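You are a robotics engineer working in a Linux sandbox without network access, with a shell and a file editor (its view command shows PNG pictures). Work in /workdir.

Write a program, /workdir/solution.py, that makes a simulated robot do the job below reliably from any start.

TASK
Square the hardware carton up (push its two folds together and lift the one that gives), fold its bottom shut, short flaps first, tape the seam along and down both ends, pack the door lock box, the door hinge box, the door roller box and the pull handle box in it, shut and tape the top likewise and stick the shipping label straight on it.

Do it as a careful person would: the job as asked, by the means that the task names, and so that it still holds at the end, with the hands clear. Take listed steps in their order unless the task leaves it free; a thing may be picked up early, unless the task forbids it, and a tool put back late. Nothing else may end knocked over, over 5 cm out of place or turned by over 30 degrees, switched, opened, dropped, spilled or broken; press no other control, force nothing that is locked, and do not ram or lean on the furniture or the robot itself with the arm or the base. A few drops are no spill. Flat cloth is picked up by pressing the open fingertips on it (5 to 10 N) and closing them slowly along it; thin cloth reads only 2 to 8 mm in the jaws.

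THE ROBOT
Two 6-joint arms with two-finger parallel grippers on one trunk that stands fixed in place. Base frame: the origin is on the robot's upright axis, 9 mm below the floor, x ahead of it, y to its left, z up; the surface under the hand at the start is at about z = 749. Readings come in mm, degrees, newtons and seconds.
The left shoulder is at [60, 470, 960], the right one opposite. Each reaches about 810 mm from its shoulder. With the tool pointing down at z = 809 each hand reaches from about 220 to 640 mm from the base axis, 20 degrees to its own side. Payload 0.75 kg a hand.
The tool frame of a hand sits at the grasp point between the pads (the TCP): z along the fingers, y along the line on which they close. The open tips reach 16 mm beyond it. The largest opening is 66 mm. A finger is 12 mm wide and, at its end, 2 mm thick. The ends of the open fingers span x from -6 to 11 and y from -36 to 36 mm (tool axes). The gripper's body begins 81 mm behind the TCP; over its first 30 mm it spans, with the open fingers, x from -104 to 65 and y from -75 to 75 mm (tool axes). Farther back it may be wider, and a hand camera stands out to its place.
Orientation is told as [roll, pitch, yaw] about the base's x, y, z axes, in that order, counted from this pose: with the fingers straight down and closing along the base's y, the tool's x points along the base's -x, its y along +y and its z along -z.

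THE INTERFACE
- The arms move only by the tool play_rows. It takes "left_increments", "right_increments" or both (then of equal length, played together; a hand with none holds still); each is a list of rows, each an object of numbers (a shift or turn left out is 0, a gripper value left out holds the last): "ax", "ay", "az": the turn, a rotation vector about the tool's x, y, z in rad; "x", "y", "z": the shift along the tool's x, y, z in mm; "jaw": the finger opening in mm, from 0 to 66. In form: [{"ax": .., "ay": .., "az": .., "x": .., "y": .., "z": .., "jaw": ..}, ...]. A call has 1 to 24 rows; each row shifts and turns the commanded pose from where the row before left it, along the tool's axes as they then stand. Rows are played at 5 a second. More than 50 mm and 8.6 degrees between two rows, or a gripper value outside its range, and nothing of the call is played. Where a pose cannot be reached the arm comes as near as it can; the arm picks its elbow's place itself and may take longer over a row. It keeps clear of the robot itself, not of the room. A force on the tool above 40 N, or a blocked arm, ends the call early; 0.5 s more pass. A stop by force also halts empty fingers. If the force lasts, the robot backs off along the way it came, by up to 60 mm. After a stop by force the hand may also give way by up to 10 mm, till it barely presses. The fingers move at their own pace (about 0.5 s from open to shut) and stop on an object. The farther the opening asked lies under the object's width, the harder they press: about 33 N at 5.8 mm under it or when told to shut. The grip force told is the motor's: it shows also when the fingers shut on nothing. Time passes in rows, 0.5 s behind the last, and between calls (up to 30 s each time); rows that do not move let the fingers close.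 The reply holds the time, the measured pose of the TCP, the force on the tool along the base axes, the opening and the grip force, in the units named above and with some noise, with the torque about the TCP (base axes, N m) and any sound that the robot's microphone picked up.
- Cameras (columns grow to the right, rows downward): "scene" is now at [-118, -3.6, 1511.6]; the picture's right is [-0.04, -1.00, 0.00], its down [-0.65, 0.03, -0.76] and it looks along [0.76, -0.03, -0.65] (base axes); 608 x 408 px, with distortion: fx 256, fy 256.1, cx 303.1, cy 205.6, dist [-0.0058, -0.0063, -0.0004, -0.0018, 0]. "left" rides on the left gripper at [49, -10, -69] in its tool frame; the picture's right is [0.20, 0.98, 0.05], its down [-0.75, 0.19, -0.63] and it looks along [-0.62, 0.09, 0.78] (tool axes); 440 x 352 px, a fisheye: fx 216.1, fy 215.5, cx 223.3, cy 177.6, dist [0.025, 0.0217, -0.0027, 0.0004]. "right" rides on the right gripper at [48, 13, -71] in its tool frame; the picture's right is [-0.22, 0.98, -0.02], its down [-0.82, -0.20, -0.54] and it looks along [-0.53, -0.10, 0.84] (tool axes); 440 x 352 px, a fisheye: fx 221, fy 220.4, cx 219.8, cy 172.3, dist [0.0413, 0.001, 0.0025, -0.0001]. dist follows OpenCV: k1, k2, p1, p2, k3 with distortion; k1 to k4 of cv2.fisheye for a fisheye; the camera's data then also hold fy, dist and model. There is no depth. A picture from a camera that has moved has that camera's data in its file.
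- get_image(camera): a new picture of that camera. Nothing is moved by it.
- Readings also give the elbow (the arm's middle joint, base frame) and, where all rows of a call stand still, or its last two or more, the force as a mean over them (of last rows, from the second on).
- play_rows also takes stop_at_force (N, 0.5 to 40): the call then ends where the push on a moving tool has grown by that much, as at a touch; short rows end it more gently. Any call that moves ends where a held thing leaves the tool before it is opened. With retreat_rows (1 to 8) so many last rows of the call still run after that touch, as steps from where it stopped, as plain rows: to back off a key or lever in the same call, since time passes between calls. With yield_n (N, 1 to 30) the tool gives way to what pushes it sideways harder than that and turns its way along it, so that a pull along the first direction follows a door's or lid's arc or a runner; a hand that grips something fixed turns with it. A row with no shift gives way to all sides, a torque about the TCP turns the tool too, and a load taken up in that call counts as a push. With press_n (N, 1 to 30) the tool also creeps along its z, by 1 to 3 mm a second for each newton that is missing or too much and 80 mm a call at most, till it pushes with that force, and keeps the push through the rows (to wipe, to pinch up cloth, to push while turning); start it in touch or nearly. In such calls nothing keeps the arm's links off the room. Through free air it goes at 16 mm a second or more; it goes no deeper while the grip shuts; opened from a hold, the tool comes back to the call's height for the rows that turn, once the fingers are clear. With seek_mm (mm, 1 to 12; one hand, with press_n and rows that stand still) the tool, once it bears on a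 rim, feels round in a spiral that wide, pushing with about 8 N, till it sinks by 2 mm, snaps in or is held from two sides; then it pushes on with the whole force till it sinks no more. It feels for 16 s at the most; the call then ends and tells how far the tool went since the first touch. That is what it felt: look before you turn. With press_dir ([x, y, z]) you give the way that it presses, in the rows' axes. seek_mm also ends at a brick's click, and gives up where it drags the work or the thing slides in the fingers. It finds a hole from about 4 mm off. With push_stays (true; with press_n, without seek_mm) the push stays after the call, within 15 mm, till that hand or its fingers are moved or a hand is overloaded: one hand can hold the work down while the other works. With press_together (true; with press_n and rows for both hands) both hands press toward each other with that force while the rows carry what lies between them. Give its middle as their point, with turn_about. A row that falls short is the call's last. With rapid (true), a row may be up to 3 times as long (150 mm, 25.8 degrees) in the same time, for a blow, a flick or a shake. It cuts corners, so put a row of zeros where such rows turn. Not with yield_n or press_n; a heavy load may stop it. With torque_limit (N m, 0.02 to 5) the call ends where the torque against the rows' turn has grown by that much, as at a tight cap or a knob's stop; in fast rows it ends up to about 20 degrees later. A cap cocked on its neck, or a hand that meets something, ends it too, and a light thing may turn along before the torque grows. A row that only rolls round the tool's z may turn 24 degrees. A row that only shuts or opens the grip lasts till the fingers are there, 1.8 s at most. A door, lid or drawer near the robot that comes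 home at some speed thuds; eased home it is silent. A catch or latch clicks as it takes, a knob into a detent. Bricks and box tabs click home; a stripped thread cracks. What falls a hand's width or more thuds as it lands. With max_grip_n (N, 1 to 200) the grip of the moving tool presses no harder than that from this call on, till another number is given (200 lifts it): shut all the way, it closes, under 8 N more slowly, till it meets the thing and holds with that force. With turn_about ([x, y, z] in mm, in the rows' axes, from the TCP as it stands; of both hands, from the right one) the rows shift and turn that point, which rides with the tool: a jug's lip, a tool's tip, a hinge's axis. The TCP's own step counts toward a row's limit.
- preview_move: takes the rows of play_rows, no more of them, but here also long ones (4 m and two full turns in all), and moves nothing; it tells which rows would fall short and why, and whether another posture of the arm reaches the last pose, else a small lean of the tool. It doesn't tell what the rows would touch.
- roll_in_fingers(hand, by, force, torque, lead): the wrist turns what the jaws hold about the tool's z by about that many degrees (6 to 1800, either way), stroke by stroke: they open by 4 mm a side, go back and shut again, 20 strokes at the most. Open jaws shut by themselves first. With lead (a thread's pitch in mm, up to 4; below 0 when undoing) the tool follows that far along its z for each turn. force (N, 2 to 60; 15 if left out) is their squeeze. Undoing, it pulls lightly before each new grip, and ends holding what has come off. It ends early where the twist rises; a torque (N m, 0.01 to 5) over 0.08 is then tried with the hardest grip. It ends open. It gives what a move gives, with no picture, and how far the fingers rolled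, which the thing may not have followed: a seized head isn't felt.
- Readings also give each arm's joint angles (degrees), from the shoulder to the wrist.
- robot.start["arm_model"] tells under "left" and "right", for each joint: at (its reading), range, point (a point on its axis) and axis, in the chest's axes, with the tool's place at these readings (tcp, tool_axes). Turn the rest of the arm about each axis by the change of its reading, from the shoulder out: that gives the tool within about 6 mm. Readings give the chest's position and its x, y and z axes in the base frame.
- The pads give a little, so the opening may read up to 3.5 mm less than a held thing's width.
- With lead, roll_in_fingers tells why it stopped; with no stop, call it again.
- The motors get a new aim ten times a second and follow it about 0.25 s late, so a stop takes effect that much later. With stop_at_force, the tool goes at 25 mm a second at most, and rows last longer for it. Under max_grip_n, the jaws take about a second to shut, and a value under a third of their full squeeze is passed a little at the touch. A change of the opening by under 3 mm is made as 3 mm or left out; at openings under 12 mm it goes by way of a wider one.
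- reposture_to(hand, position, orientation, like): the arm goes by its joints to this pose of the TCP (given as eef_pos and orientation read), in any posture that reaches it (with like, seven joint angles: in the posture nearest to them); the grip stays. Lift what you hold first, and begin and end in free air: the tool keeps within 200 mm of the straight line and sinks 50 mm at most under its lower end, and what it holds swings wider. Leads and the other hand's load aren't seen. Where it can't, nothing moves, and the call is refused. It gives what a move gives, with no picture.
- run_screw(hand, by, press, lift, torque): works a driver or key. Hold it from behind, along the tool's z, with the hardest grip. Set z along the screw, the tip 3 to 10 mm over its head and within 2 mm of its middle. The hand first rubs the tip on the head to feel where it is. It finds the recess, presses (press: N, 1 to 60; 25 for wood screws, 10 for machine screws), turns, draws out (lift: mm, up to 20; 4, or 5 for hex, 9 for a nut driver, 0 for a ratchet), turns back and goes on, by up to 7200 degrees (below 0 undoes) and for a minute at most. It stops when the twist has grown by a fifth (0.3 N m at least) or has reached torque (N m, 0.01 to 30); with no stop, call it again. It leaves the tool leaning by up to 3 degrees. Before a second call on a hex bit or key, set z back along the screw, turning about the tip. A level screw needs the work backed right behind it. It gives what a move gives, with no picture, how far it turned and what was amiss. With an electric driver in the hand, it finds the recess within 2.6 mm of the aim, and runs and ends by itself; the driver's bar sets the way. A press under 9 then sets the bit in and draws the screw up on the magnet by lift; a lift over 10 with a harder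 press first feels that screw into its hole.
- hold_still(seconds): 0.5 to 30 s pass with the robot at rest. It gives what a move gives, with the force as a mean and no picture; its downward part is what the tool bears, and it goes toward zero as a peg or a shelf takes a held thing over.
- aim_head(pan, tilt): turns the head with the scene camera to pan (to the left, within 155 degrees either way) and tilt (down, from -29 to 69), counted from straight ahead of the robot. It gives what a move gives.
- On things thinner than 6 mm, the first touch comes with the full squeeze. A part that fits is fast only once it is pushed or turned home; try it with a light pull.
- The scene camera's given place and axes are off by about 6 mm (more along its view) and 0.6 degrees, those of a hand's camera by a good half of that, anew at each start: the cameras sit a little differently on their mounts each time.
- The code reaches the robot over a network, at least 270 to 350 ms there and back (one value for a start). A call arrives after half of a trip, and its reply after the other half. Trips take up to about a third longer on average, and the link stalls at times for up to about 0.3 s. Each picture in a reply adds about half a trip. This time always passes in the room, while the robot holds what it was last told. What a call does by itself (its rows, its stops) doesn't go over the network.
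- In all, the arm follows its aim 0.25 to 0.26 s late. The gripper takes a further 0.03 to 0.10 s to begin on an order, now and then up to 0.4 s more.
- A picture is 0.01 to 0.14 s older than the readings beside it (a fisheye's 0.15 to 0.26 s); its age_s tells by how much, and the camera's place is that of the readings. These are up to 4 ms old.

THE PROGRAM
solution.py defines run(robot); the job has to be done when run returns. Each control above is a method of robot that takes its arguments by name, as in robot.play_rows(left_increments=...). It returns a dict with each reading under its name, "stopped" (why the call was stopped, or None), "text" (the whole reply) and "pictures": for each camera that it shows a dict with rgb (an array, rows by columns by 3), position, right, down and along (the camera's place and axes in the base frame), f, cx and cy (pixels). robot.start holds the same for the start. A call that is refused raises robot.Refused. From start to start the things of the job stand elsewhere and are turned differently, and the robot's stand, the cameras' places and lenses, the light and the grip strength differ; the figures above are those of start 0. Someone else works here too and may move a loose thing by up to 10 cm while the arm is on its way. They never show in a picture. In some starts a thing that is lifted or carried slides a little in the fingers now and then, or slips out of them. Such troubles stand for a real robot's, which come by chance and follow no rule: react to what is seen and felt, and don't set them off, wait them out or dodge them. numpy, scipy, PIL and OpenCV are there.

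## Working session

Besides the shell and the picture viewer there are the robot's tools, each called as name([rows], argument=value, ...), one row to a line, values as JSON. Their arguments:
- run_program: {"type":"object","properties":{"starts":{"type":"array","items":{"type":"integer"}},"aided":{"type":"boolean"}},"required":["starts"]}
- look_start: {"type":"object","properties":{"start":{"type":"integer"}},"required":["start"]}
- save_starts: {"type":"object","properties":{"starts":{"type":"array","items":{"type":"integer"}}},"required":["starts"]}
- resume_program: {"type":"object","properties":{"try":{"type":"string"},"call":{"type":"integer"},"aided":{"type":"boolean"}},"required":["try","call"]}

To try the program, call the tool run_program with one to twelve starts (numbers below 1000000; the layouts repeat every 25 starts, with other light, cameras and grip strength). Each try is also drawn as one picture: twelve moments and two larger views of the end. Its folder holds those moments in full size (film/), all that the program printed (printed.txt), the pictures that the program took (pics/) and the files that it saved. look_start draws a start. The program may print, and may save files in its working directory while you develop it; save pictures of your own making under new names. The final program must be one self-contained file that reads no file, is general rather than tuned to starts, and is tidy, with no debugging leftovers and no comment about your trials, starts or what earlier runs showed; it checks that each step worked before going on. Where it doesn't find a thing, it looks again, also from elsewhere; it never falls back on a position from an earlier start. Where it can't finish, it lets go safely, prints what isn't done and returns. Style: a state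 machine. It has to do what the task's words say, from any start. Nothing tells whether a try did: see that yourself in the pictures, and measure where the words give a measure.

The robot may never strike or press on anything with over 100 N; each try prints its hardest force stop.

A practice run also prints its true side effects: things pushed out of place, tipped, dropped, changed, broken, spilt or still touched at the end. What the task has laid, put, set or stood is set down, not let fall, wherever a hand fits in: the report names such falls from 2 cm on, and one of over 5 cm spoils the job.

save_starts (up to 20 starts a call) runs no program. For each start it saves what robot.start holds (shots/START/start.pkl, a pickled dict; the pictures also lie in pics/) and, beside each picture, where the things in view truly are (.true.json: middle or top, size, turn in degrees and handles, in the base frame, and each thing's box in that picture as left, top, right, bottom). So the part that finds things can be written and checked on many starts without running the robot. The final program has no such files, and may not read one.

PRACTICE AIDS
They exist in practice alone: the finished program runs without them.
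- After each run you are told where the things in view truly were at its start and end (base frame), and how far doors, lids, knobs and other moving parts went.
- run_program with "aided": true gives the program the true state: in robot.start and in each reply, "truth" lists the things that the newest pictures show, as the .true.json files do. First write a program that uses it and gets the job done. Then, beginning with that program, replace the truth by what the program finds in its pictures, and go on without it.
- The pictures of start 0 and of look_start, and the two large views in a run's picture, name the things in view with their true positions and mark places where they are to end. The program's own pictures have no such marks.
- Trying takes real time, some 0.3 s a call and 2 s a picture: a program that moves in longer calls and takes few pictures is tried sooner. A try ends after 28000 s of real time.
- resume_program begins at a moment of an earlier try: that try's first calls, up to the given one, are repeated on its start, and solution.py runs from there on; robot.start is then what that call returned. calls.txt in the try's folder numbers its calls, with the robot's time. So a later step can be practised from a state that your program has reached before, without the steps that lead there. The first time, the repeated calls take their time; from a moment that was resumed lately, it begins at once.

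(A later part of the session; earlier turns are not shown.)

```bash
cd /workdir && cat src/f_paths.py
```

```text
# ------------------------------------------------------------------------------------------------------- paths

SIDES = {LEFT: 1, RIGHT: -1}
EDGE, TAIL = (LENGTH + CARD) / 2, 50    # the ends of the seam, and the length of the tape on each end wall


def watching(point, heading, distance=340, pitch=40):
    """The aim from which a hand's camera sees a point just below the fingers."""
    R = pointing(heading, pitch + 15)
    return Aim(point - distance * pointing(heading, pitch)[:, 2] - R @ (49, 0, -70), R, OPEN)


def dragging(points, R, weight):
    """The shut fingers press on a thing at the first point and take it along to the others."""
    press = -7 * UP
    pull = press + 0.25 * (7 + weight) * unit(points[-1] - points[0])
    return [tip_at(points[0] + 50 * UP, R), tip_at(points[0] + 8 * UP, R), tip_at(points[0], R, force=press, rows=3),
            *(tip_at(point, R, force=pull, speed=60) for point in points),
            tip_at(points[-1], R, force=press, rows=2), tip_at(points[-1] + 50 * UP, R, rows=3)]


def sliding(flat, goal, hand, pitch):
    """One hand's part in taking the flat carton to a goal."""
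    turn, side = wrap(goal.yaw - flat.yaw), SIDES[hand]
    return dragging([flat.toward(goal, t).p + 90 * level(90 * side + turn * (t - 0.5)) + 7 * UP for t in (0, 0.5, 1)],
                    pointing(-55 * side, pitch), CARTON_WEIGHT / 2)


def squaring(flat, angle):
    """The left hand holds the lower layer at its edge; the right pushes the other fold toward it and lifts it.

    Returns the paths that take hold, that bend the creases to `angle`, and that let go.
    """
    front = Spot(flat.at(-WIDTH / 2, 0, 0), flat.yaw)

    def holding(y, z, force=0, **more):
        return tip_at(front.at(25, y, z), pointing(flat.yaw + 90, 45, 90), 0, -force * UP, **more)

    def lifting(a, radius=143, z=1.5, push=4, **more):
        R = pointing(np.interp(a, (70, 140), (flat.yaw + 180, 86)), np.interp(a, (25, 110), (65, 30)), 90)
        return pad_at(front.at(105 + radius * cos(a), 0, z + radius * sin(a)), R, UP, OPEN,
                      -push * max(0, cos(a)) * flat.x, **more)

    take = {LEFT: [holding(-145, 50), holding(-145, 6), holding(-114, 6, speed=40), holding(-114, 3, 12, rows=4)],
            RIGHT: [lifting(0, 175, 60, 0), lifting(0, 175, 8, 0), None, lifting(0, 172, 1, 0), lifting(0, 147, 1, speed=30)]}
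    bend = {RIGHT: [lifting(a, speed=90) for a in (5, 10, 20, *range(30, int(angle), 15), angle)]}
    leave = {RIGHT: [lifting(a, radius, push=0) for a, radius in ((120, 148), (105, 155), (90, 165), (75, 200), (60, 260))],
             LEFT: [None] * 4 + [holding(-150, 35)]}
    return take, bend, leave


def standing_up(tube, skew, goal, slant, swing):
    """The left hand pinches the upper bottom flap of the lying tube and stands it on its top flaps."""
    upper_wall = WIDTH / 2 * vec(-sin(skew), 0, cos(skew))
    grip = np.array([[-cos(slant), 0, sin(slant)], [sin(slant), 0, cos(slant)], [0, 1, 0]])

    def holding(t, back=0, jaw=0, lift=0, **more):
        R = about_z(tube.yaw + wrap(goal.yaw - tube.yaw) * t + swing * sin(180 * t)) @ about_x(-90 * t)
        p = tube.p + (goal.p - tube.p) * t
        p[2] = tube.p[2] + (upper_wall[2] + CARD / 2) * cos(90 * t) + OPEN_END * sin(90 * t) + lift
        return Aim(p + R @ (upper_wall + (-0.3 * slant, -107, 0) - back * grip[:, 2]), R @ grip, jaw, **more)

    take = [holding(0, 70, 40), holding(0, 0, 40, speed=60), holding(0, rows=4)]
    carry = [*(holding(t, lift=45 - 25 * t, speed=90) for t in np.linspace(0, 1, 8)), holding(1, speed=30)]
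    return take, carry, [holding(1, 0, 40, rows=3), holding(1, 60, 40, 30)]


def pinching_long_flaps(carton, skew, jaw=0, up=0, shear=0, **more):
    """Each hand has the upright long flap on its side between its fingers."""
    across = level(carton.yaw + 90 + skew)
    return {hand: tip_at(carton.at(-50 * side, 0, OPEN_END - 30 + up) + side * WIDTH / 2 * across,
                         pointing(carton.yaw + 90 - 90 * side, 80), jaw, -side * shear * carton.x, **more)
            for hand, side in SIDES.items()}


def truing(carton, skew, goal):
    """Sheared past square, the creases spring back to it. The carton is moved to the goal on the way."""
    past = float(np.clip(-0.8 * skew, -14, 14))
    return together([pinching_long_flaps(carton, skew, 50, 60), pinching_long_flaps(carton, skew, 50, speed=60),
                     pinching_long_flaps(carton, skew, rows=4), pinching_long_flaps(goal, past, 0, 4, past / 10, rows=8, speed=40),
                     pinching_long_flaps(goal, past, 0, 4, past / 10, rows=10), pinching_long_flaps(goal, 0, rows=5),
                     pinching_long_flaps(goal, 0, 50, rows=4), pinching_long_flaps(goal, 0, 50, 60)])


def on_short_flap(carton, hand, angle, force=0, out=0, up=0):
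    """The inner fingertip lies on the outside of the short flap on that hand's side, which is folded by `angle`."""
    side = SIDES[hand]
    inward = side * carton.x * cos(angle) - UP * sin(angle)
    radius, aside, steepest, leans = (38, 18, 88, (48, 22, 12, 8)) if hand == RIGHT else (46, 2, 62, (0, 0, 0, 0))
    point = carton.at(-side * (LENGTH / 2 + out - radius * sin(angle)), aside, SHORT_HINGE + radius * cos(angle) + up) - 3 * inward
    R = pointing(carton.yaw + 90 - 90 * side, np.interp(angle, (0, 110), (44, steepest)), 90)
    R = from_rotvec(np.interp(angle, (0, 60, 90, 130), leans) * carton.x) @ R
    jaw = np.interp(angle, (10, 60, 105, 135, 150), (0, OPEN, OPEN, 34, 22)) * (hand == RIGHT)
    return pad_at(point, R, -side * carton.x, jaw, force * (inward if angle < 90 else -UP))


def shutting_short_flap(carton, hand, flare=0):
    """The paths that fold a short flap and that ease off, while the other hand backs the wall opposite.

    The left hand stays on its flap. The right one pinches its flap toward the wall, so that it stays down by itself.
    """
    other = OTHER[hand]
    on_flap = functools.partial(on_short_flap, carton, hand)
    above, beside, backing = (on_short_flap(carton, other, 0, 0, out, up) for out, up in ((26 + flare, 20), (14, -48), (0, -48)))
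    fold = [on_flap(0), *(on_flap(angle, 4 + angle / 40) for angle in range(15, 106, 15))]
    if hand == LEFT:
        fold, ease = [*fold[:-1], on_flap(100, 7)], [on_flap(95, 2)]
    else:
        fold += [on_flap(120, 6).but(jaw=OPEN), on_flap(135, 5).but(jaw=50), on_flap(148, 4).but(rows=3)]
        ease = [on_flap(135, 2), on_flap(115, 1), on_flap(90), on_flap(90, up=20), on_flap(0, out=-30, up=60)]
    inward = SIDES[other] * carton.x
    return ({hand: [on_flap(0, 0, 26 + flare, 20), on_flap(0, 0, 14 + flare / 2), *fold],
             other: [above, beside.but(speed=100), *(backing.but(force=max(0, -aim.force @ inward) * inward) for aim in fold)]},
            {hand: ease, other: [None, None, beside, above] if hand == RIGHT else [beside, above]})


def facing(carton, hand):
    """The carton's frame as a hand meets it: y leads from the long wall on that hand's side to the other."""
    return carton.turned(180 * (hand == LEFT))


def over_long_flap(carton, hand, angle, force=0, up=0, beyond=16, push=(0, 0)):
    """The shut fingers lie across the edge of the long flap on that hand's side, their tips `beyond` it."""
    own = facing(carton, hand)
    edge = own.at(25, FLAP * sin(angle) - WIDTH / 2, SHUT_END + 1 + FLAP * cos(angle) + up)
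    heading, pitch = own.yaw + np.interp(angle, (45, 90), (115, 108)), np.interp(angle, (0, 50, 75, 90), (12, 22, 22, 21))
    return tip_at(edge + beyond * pointing(heading, pitch - 20)[:, 2], pointing(heading, pitch, -90 * SIDES[hand]), 0,
                  push[0] * own.x + push[1] * own.y - force * UP)


def shutting_long_flap(carton, hand, angle=0):
    """The path that folds a long flap half way, from the angle at which it stands, and the one that shuts it."""
    begin = [over_long_flap(carton, hand, 0, up=25, beyond=-25), over_long_flap(carton, hand, 0, up=12).but(speed=100),
             *(over_long_flap(carton, hand, fold, 7, push=(0, 1)) for fold in (3, 15, 30, 45))]
    if angle > 25:
        begin = [over_long_flap(carton, hand, 30, up=30), over_long_flap(carton, hand, 35, up=8), begin[-1]]
    return begin, [over_long_flap(carton, hand, fold, force) for fold, force in ((60, 6), (75, 6), (90, 11))]


def on_top(carton, hand, x, y, force=0, up=0, push=0, **more):
    """The shut fingers lie flat on the carton, from that hand's side, and push it along the seam."""
    own = facing(carton, hand)
    return tip_at(own.at(x, y, SHUT_END + 1 + up), pointing(own.yaw + 110, 21 if force > 8 else 24, -90 * SIDES[hand]), 0,
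                  push * own.x - force * UP, **more)


def rocking_off(aim, heel):
    """Pressed hard, a fingertip digs into the card. It comes free as the fingers rock back on a point `heel` behind it."""
    along = level(heading_of(aim.R[:, 2]))
    pivot, turn = aim.p + TIP * aim.R[:, 2] - heel * along, from_rotvec(math.degrees(6 / heel) * np.cross(along, UP))
    rocked = aim.but(p=pivot + turn @ (aim.p - pivot), R=turn @ aim.R, force=-5 * UP, rows=5)
    return [rocked, rocked.shifted(2 * UP, rows=2), rocked.shifted(20 * UP)]

class GunHold(namedtuple("GunHold", "p R")):
    """The pose of the gun in the tool frame."""

    def aim(self, roller, R, force=(0, 0, 0), **more):
        """The handle gives between the pads, so the hand turns further by as much."""
        tool = R @ self.R.T
        across = R[:, 1] @ (force + GUN_WEIGHT * (1 - GUN_MASS_CENTRE[0] / GUN_GRIP[0]) * UP)
        give = from_rotvec(np.clip(GUN_GIVE * across * abs(across), -6, 6) * R[:, 2])
        return Aim(roller - tool @ self.p, give @ tool, 0, np.r_[force, np.cross(tool @ self.p / 1000, force)], **more)

    def slipped(self, along, across, turn):
        """The hold after the handle has slid and turned between the pads."""
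        R = self.R @ about_y(turn)
        return GunHold(self.p + self.R @ (GUN_GRIP + (along, 0, across)) - R @ GUN_GRIP, R)

    def outline(self):
        return self.p + GUN_HEAD @ self.R.T


SWIVEL, GUN_GIVE = 40, 0.3      # degrees; degrees per squared newton across the roller
GUN_HOLD = GunHold(TIP * UP - about_z(180) @ about_y(SWIVEL - 180) @ GUN_GRIP, about_z(180) @ about_y(SWIVEL - 180))


def raising_gun(gun, steepness):
    """The handle is raised about the nose. It swivels between the pads, which then hold it over a greater length."""
    nose = vec(0, 0, -GUN_THICKNESS / 2)
    return [tip_at(gun.world(nose + about_y(steepness * t) @ (GUN_GRIP - nose) + ROLLER_RADIUS * sin(steepness * t) * UP),
                   pointing(gun.yaw, 90 + (steepness - SWIVEL) * t, 180)) for t in np.linspace(0, 1, 5)]


def rolling(carton, hold, x, drop, face, slope, force=0, away=0, lift=0, **more):
    """The roller bears on the seam's line at x, `drop` below the top: on the first wall (-90), the top or the last (90).

    The handle leads, `slope` off the upright. The soft arm drifts across the seam, which the aim makes up for.
    """
    way, aside = facing(carton, LEFT), np.interp(face, (-90, 0, 90), (3, 5, -1))
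    normal = way.x * sin(face) + UP * cos(face)
    R = np.c_[-way.x * sin(slope) - UP * cos(slope), -way.x * cos(slope) + UP * sin(slope), way.y]
    return hold.aim(way.at(x, aside, SHUT_END - drop) + (ROLLER_RADIUS + away) * normal, R, lift * UP - force * normal, **more)


class Taping(namedtuple("Taping", "carton hold")):
    """The legs of the gun's path: up the first wall, along the top and down the last wall."""

    def roll(self, *numbers, **more):
        return rolling(*self, *numbers, **more)

    def approach(self):
        return [self.roll(-EDGE, -50, -90, 20, away=25), self.roll(-EDGE, TAIL, -90, 8, away=20, speed=80)]

    def stick(self, force):
        return [self.roll(-EDGE, TAIL, -90, 6), self.roll(-EDGE, TAIL - 3, -90, 6, force, rows=3),
                self.roll(-EDGE, TAIL - 9, -90, 6, force, rows=2)]

    def climb(self, force):
        return [self.roll(-EDGE, 8, -90, 8, force, lift=2), self.roll(-EDGE, -12, -90, 12, 1, lift=3),
                self.roll(8 - EDGE, -4, 0, 15, lift=2, rows=3), self.roll(22 - EDGE, -2, 0, 15, rows=3)]

    def begin_top(self):
        return [self.roll(25 - EDGE, 0, 0, 15, 7, rows=2), self.roll(-55, 0, 0, 20, 9)]

    def cross_top(self):
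        """With the handle steep, the push goes along it and does not turn it between the pads."""
        return [self.roll(EDGE - 18, 0, 0, 20, 8, speed=40), self.roll(EDGE - 9, 0, 0, 20, 8, rows=3)]

    def leave_top(self):
        return [self.roll(EDGE - 9, -1, 0, 22, rows=2), self.roll(EDGE, -2, 15, 47, speed=80)]

    def clear_edge(self, away):
        return [self.roll(EDGE, 0, 70, 49, away=away, rows=2), self.roll(EDGE, 11, 90, 52, away=away, lift=-1, rows=3)]

    def descend(self, force):
        return [self.roll(EDGE, 11, 90, 52, force, rows=3), self.roll(EDGE, 33, 90, 54, force)]

    def cut(self, force):
        return [self.roll(EDGE, TAIL - 5, 90, 54, force, speed=30), self.roll(EDGE, TAIL, 90, 36, 2),
                self.roll(EDGE, TAIL, 90, 28, away=30), self.roll(EDGE, -30, 90, 0, away=40), self.roll(EDGE, -90, 90, -10, away=20)]

    def whole(self):
        return [*self.approach(), *self.stick(4), *self.climb(4), *self.begin_top(), *self.cross_top(), *self.leave_top(),
                *self.descend(4), *self.cut(4)]


def clasping(carton, force=0, out=0, roll=0, pitch=13, **more):
    """The fingertips of both hands bear on the long walls of the carton, which is turned over by `roll`."""
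    turn, aims = from_rotvec(roll * carton.y), {}
    for hand, twist, jaw in ((LEFT, 0, OPEN), (RIGHT, -90, 0)):
        own = facing(carton, hand)
        aims[hand] = tip_at(own.at(0, -(WIDTH + CARD) / 2 - out, 0) - 20 * turn @ UP,
                            turn @ pointing(own.yaw + 90, pitch * cos(roll), twist), jaw, force * own.y, **more)
    return aims


def shifting(carton, goal, weight):
    """The open fingers of both hands straddle opposite corners of the carton and slide it to the goal."""
    def straddling(hand, t, out=0, force=0, drag=0, **more):
        own = facing(carton.toward(goal, t), hand)
        inward = level(own.yaw + 135)
        return tip_at(own.at(EDGE, -(WIDTH + CARD) / 2, 20) + (22 - out) * inward, pointing(own.yaw + 135, 35), 48,
                      force * inward + drag, **more)

    paths = {}
    for hand in HANDS:
        at = functools.partial(straddling, hand)
        pull = 0.2 * weight * unit(at(1).p - at(0).p)
        paths[hand] = [at(0, 60), at(0, 12), at(0, speed=30), at(0, 0, 4, rows=3), at(0, 0, 4, pull, rows=2),
                       *(at(t, 0, 4, pull, speed=40, rows=2) for t in (0.5, 1, 1)), at(1, rows=3), at(1, 60)]
    return paths


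def turning_over(carton, goal):
    """The paths that clasp the carton, that turn it over and set it down at the goal, and that let go."""
    high = goal.raised(185 - SHUT_END)
    take = [clasping(carton, out=50), clasping(carton, out=12), clasping(carton, speed=30), clasping(carton, 4, rows=4)]
    turn = [clasping(carton.raised(30), 4), *(clasping(high, 4, roll=roll) for roll in range(0, 181, 20)),
            clasping(goal.raised(20), 4, roll=180), clasping(goal, 3, 0, 180, 20, speed=25)]
    return together(take), together(turn), together([clasping(goal, 0, 0, 180, 22, rows=4), clasping(goal, 0, 35, 180, 32)])


def at_long_flaps(carton, face, angle, force=0, away=0, up=0, **more):
    """Both long flaps are folded by `angle`. Shut fingers push on their outer face (1), or open ones hook the inner (-1)."""
    aims = {}
    for hand, side in SIDES.items():
        own = facing(carton, hand)
        push, along = face * (own.y * cos(angle) - UP * sin(angle)), own.y * sin(angle) + UP * cos(angle)
        pitch, jaw = (40, 0) if face > 0 else (72 + 0.8 * angle, 56)
        R = pointing(own.yaw + 90, pitch, -90 * side) @ about_y(20 * (hand == RIGHT))
        point = own.at(0, -WIDTH / 2, LONG_HINGE + up) + FLAP * along + 18 * (-along if face > 0 else R[:, 2])
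        aims[hand] = pad_at(point - (3 + away) * push, R, push, jaw, force * push, **more)
    return aims


def spreading(carton):
    """The paths that bend both long flaps outward, and that let go."""
    bend = [at_long_flaps(carton, -1, 0, away=22, up=60), at_long_flaps(carton, -1, 0, away=18, speed=80),
            *(at_long_flaps(carton, -1, -angle, min(5, angle / 5)) for angle in range(0, 51, 10))]
    leave = [at_long_flaps(carton, -1, -30), at_long_flaps(carton, -1, -18), at_long_flaps(carton, -1, -18, up=50)]
    return together(bend), together(leave)


def raising_long_flap(carton, hand):
    steps = [at_long_flaps(carton, 1, -35, away=25, up=40), at_long_flaps(carton, 1, -35, away=15, up=10),
             *(at_long_flaps(carton, 1, angle, force) for angle, force in ((-25, 0), (-10, 3), (9, 4))),
             at_long_flaps(carton, 1, 9, 4, rows=10), at_long_flaps(carton, 1, -5), at_long_flaps(carton, 1, -5, away=25, up=20)]
    return [step[hand] for step in steps]


def gripping(box, R, depth, jaw, back=0, **more):
    """The fingertips are `depth` below the top of the box, either side of it."""
    return tip_at(box.spot.at(0, 0, box.height - depth) - back * R[:, 2], R, jaw, **more)


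def lowering(carton, box, lateral, base, depth):
    """Takes a box down into the carton. The hand leans toward the middle to clear the flaps."""
    lean = math.copysign(6 if base else 14, lateral)
    tilt = from_rotvec(lean * carton.x)
    inner = math.copysign(box.width / 2, lateral)
    tips = (carton.at(STACK_X, lateral - inner, 2 * CARD - SHUT_END + base) + tilt @ (inner * carton.y + (box.height - depth) * UP))
    down = tip_at(tips, tilt @ pointing(carton.yaw, 90))
    return [tip_at(carton.at(STACK_X, 0, OPEN_END + 45), from_rotvec(-12 * carton.x) @ pointing(carton.yaw, 90)),
            tip_at(carton.at(STACK_X, lateral / 2, 85), from_rotvec(lean / 2 * carton.x) @ pointing(carton.yaw, 90)),
            down.shifted(45 * UP), down.shifted(10 * UP, speed=50), down]


def held_corners(box, depth):
    return [vec(x * box.length, y * box.width, TIP + box.height - depth) for x in (-0.5, 0.5) for y in (-0.5, 0.5)]


def together(steps):
    """Turns a list of steps, each with aims for some hands, into a path for each hand."""
    return {hand: [step.get(hand) for step in steps] for hand in HANDS if any(hand in step for step in steps)}


def joined(stages):
    """The paths of the first stage's hands through all the stages."""
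    return {hand: [aim for stage in stages for aim in stage.get(hand, []) if aim] for hand in stages[0]}


def all_work(place):
    """The paths of the work on the carton where it stands at this place, each with the points that the hand carries."""
    upright, upended, box = place.raised(SHUT_END), place.raised(OPEN_END), Block(place, *BOXES["door lock box"][1])
    work = [truing(upended, 0, upended), joined(turning_over(upended, upright)), joined(spreading(upright)),
            {hand: raising_long_flap(upright, hand) for hand in HANDS},
            *({LEFT: lowering(upright, box, lateral, 0, 0)} for lateral, _ in STACKS.values())]
    for carton in (upright, upended):
        work += [joined(shutting_short_flap(carton, hand)) for hand in HANDS]
        work += [{hand: sum(shutting_long_flap(carton, hand), []) for hand in HANDS}]
    return [*((paths, ()) for paths in work),
            *(({RIGHT: Taping(carton, GUN_HOLD).whole()}, GUN_HOLD.outline()) for carton in (upright, upended))]


class LabelGrip(namedtuple("LabelGrip", "slant tilt roll depth aside", defaults=(12, 0))):
    """One finger is over the label's near end and one under it. They point `slant` off its length, and `tilt` down."""

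    def at(self, label, angle=0, jaw=0, back=0, up=0, **more):
        """The label stands at `angle` on its far end."""
        free, heading = LABEL_LENGTH - self.depth, label.yaw + self.slant
        point = label.at(LABEL_LENGTH / 2 - free * cos(angle), self.aside, free * sin(angle) + up) - back * level(heading)
        return tip_at(point, from_rotvec(self.tilt * label.y) @ pointing(heading, 0, self.roll), jaw, **more)

    def outline(self, droop=0):
        """The label's corners in the tool frame."""
        corners = (LABEL_SHAPE + (LABEL_LENGTH / 2 - self.depth, -self.aside, 0)) @ about_y(droop).T
        return TIP * UP + corners @ pointing(self.slant, 0, self.roll)

    def showing(self, point):
        """The label hangs about a point, with its face toward the left hand's camera."""
        hanging = self._replace(tilt=65).at(Spot(point, 75))
        return {RIGHT: [hanging.but(p=point - hanging.R @ self.outline().mean(0))], LEFT: [watching(point, -85, 230, 35)]}

    def taking(self, label):
        return [self.at(label, 0, 26, 40, 50), self.at(label, 0, 26, 32), self.at(label, 0, 26, speed=40),
                self.at(label, 0, 26, rows=2), self.at(label, rows=4), self.at(label, 15, speed=40),
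                self.at(label, 30, speed=40), self.at(label, 30, up=60)]

    def laying(self, place):
        return [self.at(place, 35, up=50), *(self.at(place, angle, speed=35) for angle in (35, 18, 4))]

    def leaving(self, place):
        return [self.at(place, 4, 12, up=6, rows=4), self.at(place, 4, 12, 32, 6, speed=20), self.at(place, 4, 12, 40, 50)]


def label_place(carton):
    return Spot(carton.at(0, -30, SHUT_END + 1), carton.yaw)


def tacking(place):
    """A fingertip comes down on the label's far end."""
    return [tip_at(place.at(35, 0, up), pointing(place.yaw - 50, 45, -90), 0, -force * UP, rows=rows)
            for up, force, rows in ((40, 0, 1), (10, 0, 1), (0, 6, 4))]


def smoothing(carton, label):
    """The left hand holds the carton while the right wipes over the whole label, from where it is tacked."""
    def wiping(x, y, force=5, up=0):
        return on_top(carton, RIGHT, *carton.local(label.at(x, y, 0))[:2], force, up)

    strokes = [wiping(x * (-1) ** i, y) for i, y in enumerate((0, -15, -30, 15, 30)) for x in (50, -50)]
    return {LEFT: [on_top(carton, LEFT, 0, -50, up=50), on_top(carton, LEFT, 0, -50, 10, rows=4)],
            RIGHT: [wiping(35, 0, 0, 50), wiping(35, 0, 0, 10), wiping(35, 0), *strokes]}
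```

```bash
cd /workdir && sed -n 1,350p src/g_job.py
```

```text
# --------------------------------------------------------------------------------------------------------- job

CALIBRATION_POSTURES = (
    (0, -30, 120, -16, 60, 29), (-50, -14, 110, 3, 54, 14), (-58, 0, 120, 49, 48, -62), (-39, 19, 89, 2, 67, 71),
    (-25, 17, 85, 2, 58, 154), (-15, 27, 73, 0, 70, 65), (7, 18, 86, -41, 78, 97), (0, 0, 110, -4, 75, 22),
    (-29, 14, 74, 0, 87, -89), (-32, 4, 112, -20, 32, -118), (-35, 12, 110, -75, -35, -35), (-26, -7, 83, 0, 84, -36),
    (12, -25, 105, 0, 85, 12))
GRIP_DEPTH = 14                             # of the fingertips below the top of a box that is packed
BEST_PLACE = Spot(vec(360, -5, 0), -32)     # where both hands reach all round the carton most easily
BEST_BOX_PLACE = vec(420, 350)          # where the left hand takes a box most easily
FREE_AIR = 1040                             # above everything on the bench
MOST_VISITS, MOST_SETBACKS = 14, 4          # to one state, and in one state
# The state that follows a setback, where it is not the same state again.
AFTER_SETBACK = {"square": "inspect_carton", "stand_up": "inspect_carton", "fold_long_flaps": "fold_short_flaps",
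                 "tape": "put_gun_back", "lay_label": "smooth_label"}
STEPS = ("square up the carton", "shut and tape the bottom", "pack the boxes", "shut and tape the top", "stick on the label")

Grip = namedtuple("Grip", "name R depth")


class Job:
    """The state machine. Each state is a method that returns the next one, or raises a Setback."""

    def __init__(self, robot):
        self.body, self.scene = Body(robot), Scene()
        self.state = "calibrate"
        self.visits, self.setbacks = Counter(), Counter()
        self.steps_done, self.packed = 0, []
        self.work_place = self.gun_place = None
        self.flat_way = []                                      # the spots by which the flat carton gets to where it is squared
        self.bad_places = []                                    # where squaring has failed
        self.work_room = None                                   # points that the work on the carton passes through
        self.box_grip = self.hold = self.label_grip = None      # how a box, the tape gun or the label is held
        self.fallen = None                                      # the name of a box that has to be found again
        self.overbend, self.spreadings, self.strip_is_whole = 135, 0, False

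    def run(self):
        while self.state:
            self.step()
        print("Not done: " + "; ".join(STEPS[self.steps_done:]) if self.steps_done < len(STEPS) else "The job is done.")

    def step(self):
        state = self.state
        self.visits[state] += 1
        try:
            self.state = getattr(self, state)()
        except Setback as setback:
            print(f"Setback in {state}: {setback}")
            self.setbacks[state] += 1
            self.withdraw([RIGHT] if state == "take_gun" else HANDS)
            self.state = AFTER_SETBACK.get(state, state)
        if self.visits[state] > MOST_VISITS or self.setbacks[state] > MOST_SETBACKS:
            self.state = None if state == "finish" else "finish"

    # ---- helpers

    def travel(self, *stages, carried=(), skip=()):
        """Takes the hands of the first stage to its beginning, in postures that suit all the stages."""
        self.body.travel(joined(stages), self.scene.obstacles(*skip), carried)

    def rest(self, *hands):
        self.travel({hand: [Aim(vec(340, 440 * SIDES[hand], 1000), TOOL_DOWN)] for hand in hands})

    def withdraw(self, hands):
        """Lets go of the carton and backs away into free air. A box or the gun stays in the hand."""
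        body = self.body
        for hand in hands:
            arm, pose = body.arms[hand], body.pose(hand)
            if arm.load or body.gap(hand) < 0.7:
                back = pose.shifted(30 * UP)
            else:
                pose = pose.but(jaw=min(OPEN, body.gap(hand) + 30))
                back = pose.shifted(-40 * pose.R[:, 2])
            way = [pose.but(rows=3), back, back.shifted(50 * UP - 30 * pose.R[:, 2]), back.shifted(110 * UP + 60 * unit(arm.shoulder - pose.p))]
            for aim in way if arm.load or body.tip(hand)[2] < FREE_AIR else []:
                with contextlib.suppress(Setback):
                    body.move({hand: [aim]}, 80)
            with contextlib.suppress(Setback):
                body.anchor(hand)
            if arm.load and body.gap(hand) < 15:
                self.note_loss(hand, pose.p)

    def note_loss(self, hand, point):
        """What this hand held has slipped out of it at a point."""
        if self.box_grip:
            self.fallen, box = self.box_grip.name, self.scene.boxes[self.box_grip.name]
            self.scene.boxes[self.fallen] = box._replace(spot=self.scene.on_bench(Spot(point, box.spot.yaw)))
        self.body.arms[hand].load = self.box_grip = self.hold = None

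    def locate(self, find, point, hands=HANDS, pitch=40):
        """Looks at a point from the head and the given hands, and again from elsewhere, till `find` succeeds."""
        views = []
        for distance, steeper, aside in ((340, 0, 0), (380, 20, 15), (380, -5, -20)):
            self.travel({hand: [watching(point, heading_of(point - self.body.arms[hand].shoulder) + aside * SIDES[hand],
                                         distance, pitch + steeper)] for hand in hands})
            views += self.body.look(SCENE, *hands)
            with contextlib.suppress(Setback):
                return find(views)
        return find(views)

    def locate_carton(self, hands=HANDS):
        return self.locate(self.scene.find_carton, self.scene.carton.p, hands)

    def placed_carton(self, leeway=30, skew=9):
        """Finds the carton, and brings it to the work place and into square if it is further off than that."""
        scene = self.scene
        for attempt in range(4):
            carton = self.locate_carton()
            goal = self.work_place.raised(carton.p[2] - scene.bench)
            if carton.apart(goal) < leeway + 4 * attempt and abs(scene.skew) < skew + attempt:
                return carton
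            if scene.upright or max(scene.flaps[1::2]) > 30:
                paths = shifting(carton, goal, CARTON_WEIGHT + BOX_WEIGHT * len(self.packed))
            else:
                paths = truing(carton, scene.skew, goal)
            self.travel(paths)
            if not self.has_moved(scene.find_carton, carton):
                self.body.move(paths)
                scene.carton, scene.skew = goal, 0
        raise Setback("the carton does not stay square at its place")

    def has_moved(self, find, spot):
        """A last look before a touch: whether a thing is no longer where the move was planned for."""
        return find(self.body.look(SCENE, *HANDS)).apart(spot) > 25

    def margin(self, paths, blocks, carried=()):
        """How far paths keep from the joints' limits (degrees) and from obstacles (mm), whichever is less."""
        least = math.inf
        for hand, aims in joined([paths]).items():
            least = min(least, clearance(swept(aims, carried), blocks))
            if least > -20:
                least = min(least, self.body.arms[hand].best_ease(aims))
        return least

    def easiest(self, hand, paths):
        return first_good(paths, lambda aims: self.margin({hand: aims}, self.scene.fixtures()), 8)

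    # ---- getting ready

    def calibrate(self):
        body, views = self.body, []
        aside = 4 * self.setbacks["calibrate"]
        body.call("aim_head", pan=aside, tilt=45)
        for hand in HANDS:
            body.anchor(hand)
        for posture in CALIBRATION_POSTURES:
            body.swing({hand: body.between(hand, [vec(posture[0] + aside, *posture[1:]) * vec(side, 1, 1, side, 1, side)])
                        for hand, side in SIDES.items()}, 0)
            views += body.look(*HANDS)
        views += body.look(SCENE)
        if calibrate(views, body.arms, body.mounts) < 800:
            raise Setback("the pictures do not fit together")
        self.scene = Scene()
        self.scene.survey(views)
        return "plan_work_place"

    def plan_work_place(self):
        scene, fixed = self.scene, [*self.scene.fixtures(), self.scene.gun_block()]

        def margin(place):
            return min(self.margin(paths, fixed, carried) for paths, carried in all_work(place))

        places = [Spot(BEST_PLACE.p + (x, y, scene.bench), BEST_PLACE.yaw + turn)
                  for x in (-16, -8, 0, 10, 20) for y in (-15, 0, 15, 30) for turn in (-3, 0, 4, 8)]
        place = self.work_place = first_good(sorted(places, key=BEST_PLACE.raised(scene.bench).apart), margin, 10)
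        points = np.vstack([swept(aims, carried) for paths, carried in all_work(place) for aims in paths.values()])
        self.work_room = np.r_[points[points[:, 2] < scene.bench + 60], Block(place, 340, 300, 0).footprint()]
        return "plan_squaring"

    def flat_along(self, way):
        stops = [self.scene.flat, *way]
        return [flat_block(a.toward(b, t)) for a, b in zip(stops, stops[1:]) for t in np.linspace(0, 1, 2 + int(a.apart(b, 220) / 30))]

    def needed_room(self, way):
        """Points on the bench that the carton and the hands pass over."""
        goal = way[-1]
        blocks = [*self.flat_along(way)[1:], Block(Spot(goal.at(10, 0, 0), goal.yaw), 490, 270, 0),
                  Block(Spot(goal.at(-52, -160, 0), goal.yaw), 90, 130, 0)]
        return np.vstack([self.work_room, *(block.footprint() for block in blocks)])

    def in_the_way(self, way):
        room = self.needed_room(way)
        return [name for name, box in self.scene.boxes.items() if clearance(room, [box]) < 6]

    def plan_squaring(self):
        scene, flat, fixed = self.scene, self.scene.flat, [self.scene.gun_block(), *self.scene.fixtures()]

        def effort(goal):
            return (norm(goal.p - flat.p) / 2 + abs(wrap(goal.yaw - flat.yaw)) + abs(goal.p[1]) / 2 + 80 * len(self.in_the_way([goal]))
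                    + 200 * sum(goal.apart(place) < 25 for place in self.bad_places))

        def room(way):
            """The carton is to keep clear of each thing, or at least to come no nearer to it than it is."""
            gaps = np.array([[clearance(block.footprint(), [thing]) for thing in fixed[:-1]] for block in self.flat_along(way)])
            return min(gaps[-1].min() - 5, (gaps - np.minimum(gaps[0] - 2, 10)).min())

        def way_to(goal):
            detours = [vec(x, y, 0) for y in (30, 60, 90) for x in (0, -25, 25)]
            return first_good([[goal], *([Spot(flat.p + d, flat.yaw), Spot(goal.p + d, goal.yaw), goal] for d in detours)], room, 0)

        def margin(goal):
            least = self.margin(joined(squaring(goal, 140)[:2]), fixed)
            return least - 100 if least < -5 else min(least, 8) + 3 * min(0, room(way_to(goal)))

        goals = [Spot(vec(x, y, scene.bench), yaw) for x in range(420, 515, 10) for y in range(-60, 130, 15)
                 for yaw in range(-134, -85, 6)]
        self.flat_way = way_to(first_good(sorted(goals, key=effort), margin, 8))
        return "make_room"

    def make_room(self):
        """Moves the boxes that are in the way, or that the left hand could not take for packing."""
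        self.recover_box()
        boxes = self.scene.boxes
        names = self.in_the_way(self.flat_way) + [name for name in boxes if not self.plan_grip(name)]
        if not names:
            return "slide_flat"
        self.move_box(max(names, key=lambda name: boxes[name].spot.p[1]))
        return "make_room"

    # ---- boxes

    def plan_grip(self, name, tilts=(0,), depth=GRIP_DEPTH):
        """The left hand's grip for taking a box, as upright as reach and room allow, if there is one."""
        box, others = self.scene.boxes[name], self.scene.obstacles(name, "bench")
        outward, grips = heading_of(box.spot.p - self.body.arms[LEFT].shoulder), []
        for tilt, turn in itertools.product(tilts, (0, 180)):
            along = pointing(outward, 90 - tilt)[:, 2]
            camera_side = unit(np.cross(level(outward + wrap(box.spot.yaw - outward, 180) + turn + 90), along))
            closing = np.cross(along, camera_side)
            if abs(closing[2]) < sin(9):
                grips.append(Grip(name, np.c_[camera_side, closing, along], depth))

        def margin(grip):
            return self.margin({LEFT: [gripping(box, grip.R, depth, box.width + 8, back) for back in (70, 0)]}, others)

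        grip = first_good(grips, margin, 3)
        return grip if margin(grip) >= 0 else None

    def see_box(self, name, hand=LEFT):
        """Finds a box from where the hand is, or else by looking over the bench. Returns whether it is where it was thought."""
        scene, before = self.scene, self.scene.boxes[name].spot
        try:
            scene.find_box(name, self.body.look(SCENE, hand), before)
        except Setback:
            self.locate(lambda views: scene.find_box(name, views), vec(430, 150, scene.bench), pitch=55)
            return False
        return scene.boxes[name].spot.apart(before, 50) < 15

    def move_box(self, name):
        grip = self.plan_grip(name, (0, 8, 16, 24), 0.55 * self.scene.boxes[name].height)
        if not grip:
            self.drag_box(name)
        elif self.take_box(grip):
            self.park_box()

    def drag_box(self, name):
        """Draws a box that cannot be gripped toward where it can, between the things round it."""
        body, box, others = self.body, self.scene.boxes[name], self.scene.obstacles(name, "bench")
        top, footprint = box.spot.at(0, 0, box.height), box.footprint()

        def cost(shift):
            gaps = np.array([[clearance(footprint + shift * t, [thing]) for thing in others] for t in np.linspace(0, 1, 4)])
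            return norm((top + shift)[:2] - BEST_BOX_PLACE) + 3 * max(0, (np.minimum(gaps[0], 15) - gaps).max())

        shifts = sorted((length * level(heading) for length in (40, 70, 100) for heading in range(0, 360, 15)), key=cost)
        choices = ((shift, hand, dragging([top, top + shift], pointing(heading_of(top - body.arms[hand].shoulder), pitch), BOX_WEIGHT))
                   for shift in shifts[:20] for hand in HANDS for pitch in (70, 58, 48, 38, 30, 85))
        shift, hand, path = first_good(choices, lambda choice: self.margin({choice[1]: choice[2]}, others), 3)
        self.rest(OTHER[hand])
        self.travel({hand: path})
        if self.see_box(name, hand):
            body.move({hand: path})
            self.scene.boxes[name] = box._replace(spot=Spot(box.spot.p + shift, box.spot.yaw))
            self.see_box(name, hand)
        self.rest(RIGHT)

    def recover_box(self):
        """After a setback: sets down a box that is still held, or finds one that has slipped."""
        if self.box_grip:
            self.park_box()
        if self.fallen:
            scene, point = self.scene, self.scene.boxes[self.fallen].spot.p
            if scene.upright and scene.carton_block().distance(point[None]) < 0:
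                self.packed.append(self.fallen)
            else:
                self.locate(lambda views: scene.find_box(self.fallen, views, Spot(point, 0)), point, [LEFT], pitch=55)
            self.fallen = None

    def take_box(self, grip):
        """Lifts a box off the bench. Returns False if that has to be planned anew, since things lie otherwise."""
        body, scene, (name, R, depth) = self.body, self.scene, grip
        box = scene.boxes[name]
        jaw = min(OPEN, box.width + 16)
        self.travel({LEFT: [gripping(box, R, depth, OPEN, 70), gripping(box, R, depth, jaw)]})
        if not self.see_box(name):
            return False
        seen = scene.boxes[name]
        R = about_z(wrap(seen.spot.yaw - box.spot.yaw, 180)) @ R
        down = gripping(seen, R, depth, jaw, speed=60)
        body.move({LEFT: [gripping(seen, R, depth, jaw, 35), down, down.but(rows=2), down.but(jaw=0, rows=6)]}, max_grip_n=22)
        self.box_grip = Grip(name, R, depth)
        body.arms[LEFT].load = Load(BOX_WEIGHT, TIP * UP, TIP * UP)
        body.move({LEFT: [down.shifted(25 * UP, jaw=0, speed=40), down.shifted(30 * UP - 40 * R[:, 2], jaw=0)]})
        self.check_box_grip()
        return True

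    def check_box_grip(self):
        name = self.box_grip.name
        if abs(self.body.gap(LEFT) - self.scene.boxes[name].width) > 8:
            raise Setback(f"the {name} is not between the fingers")

    def park_box(self):
        """Sets the held box down where it is out of the way and easy for the left hand to take."""
        body, scene, (name, R, depth) = self.body, self.scene, self.box_grip
        box, others = scene.boxes[name], scene.obstacles(name, "bench")
        room = self.work_room if scene.carton else self.needed_room(self.flat_way)
        # Between the pads the box keeps its tilt about the line on which they close, and no other.
        tilt = math.degrees(math.asin(R[2, 0]))

        def path(place):
            R = pointing(place.spot.yaw, 90 + tilt)
            down = gripping(place, R, depth + 1, 0, speed=40)
            return [gripping(place, R, depth - 70, 0), gripping(place, R, depth - 12, 0), down,
                    down.but(jaw=box.width + 8, rows=3), gripping(place, R, depth, box.width + 8, 70)]

        def cost(place):
            wide = place._replace(width=place.width + 30)
            gap = min(clearance(wide.footprint(), others), scene.inside_edge(place.spot.p) - 40)
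            return norm(place.spot.p[:2] - BEST_BOX_PLACE) / 8 - min(gap, 40) + 300 * (gap < 10) + 100 * (clearance(room, [wide]) < 14)

        places = sorted((box._replace(spot=Spot(vec(x, y, scene.bench), yaw)) for x in range(295, 580, 35)
                         for y in range(250, 566, 35) for yaw in (0, -45, -90, 45)), key=cost)
        place = first_good(places, lambda place: self.margin({LEFT: path(place)}, others), 3)
        aims = path(place)
        self.travel({LEFT: aims}, carried=held_corners(box, depth), skip=[name])
        body.move({LEFT: aims[:2]})
        body.arms[LEFT].load = self.box_grip = None
        scene.boxes[name] = place
        body.move({LEFT: aims[2:]})
        self.see_box(name)

    # ---- squaring up

    def slide_flat(self):
        scene, way, before = self.scene, self.flat_way, self.scene.flat
        flat = self.locate(scene.find_flat, before.p, pitch=55)
        if flat.apart(before) > 30:
            return "plan_squaring"
```

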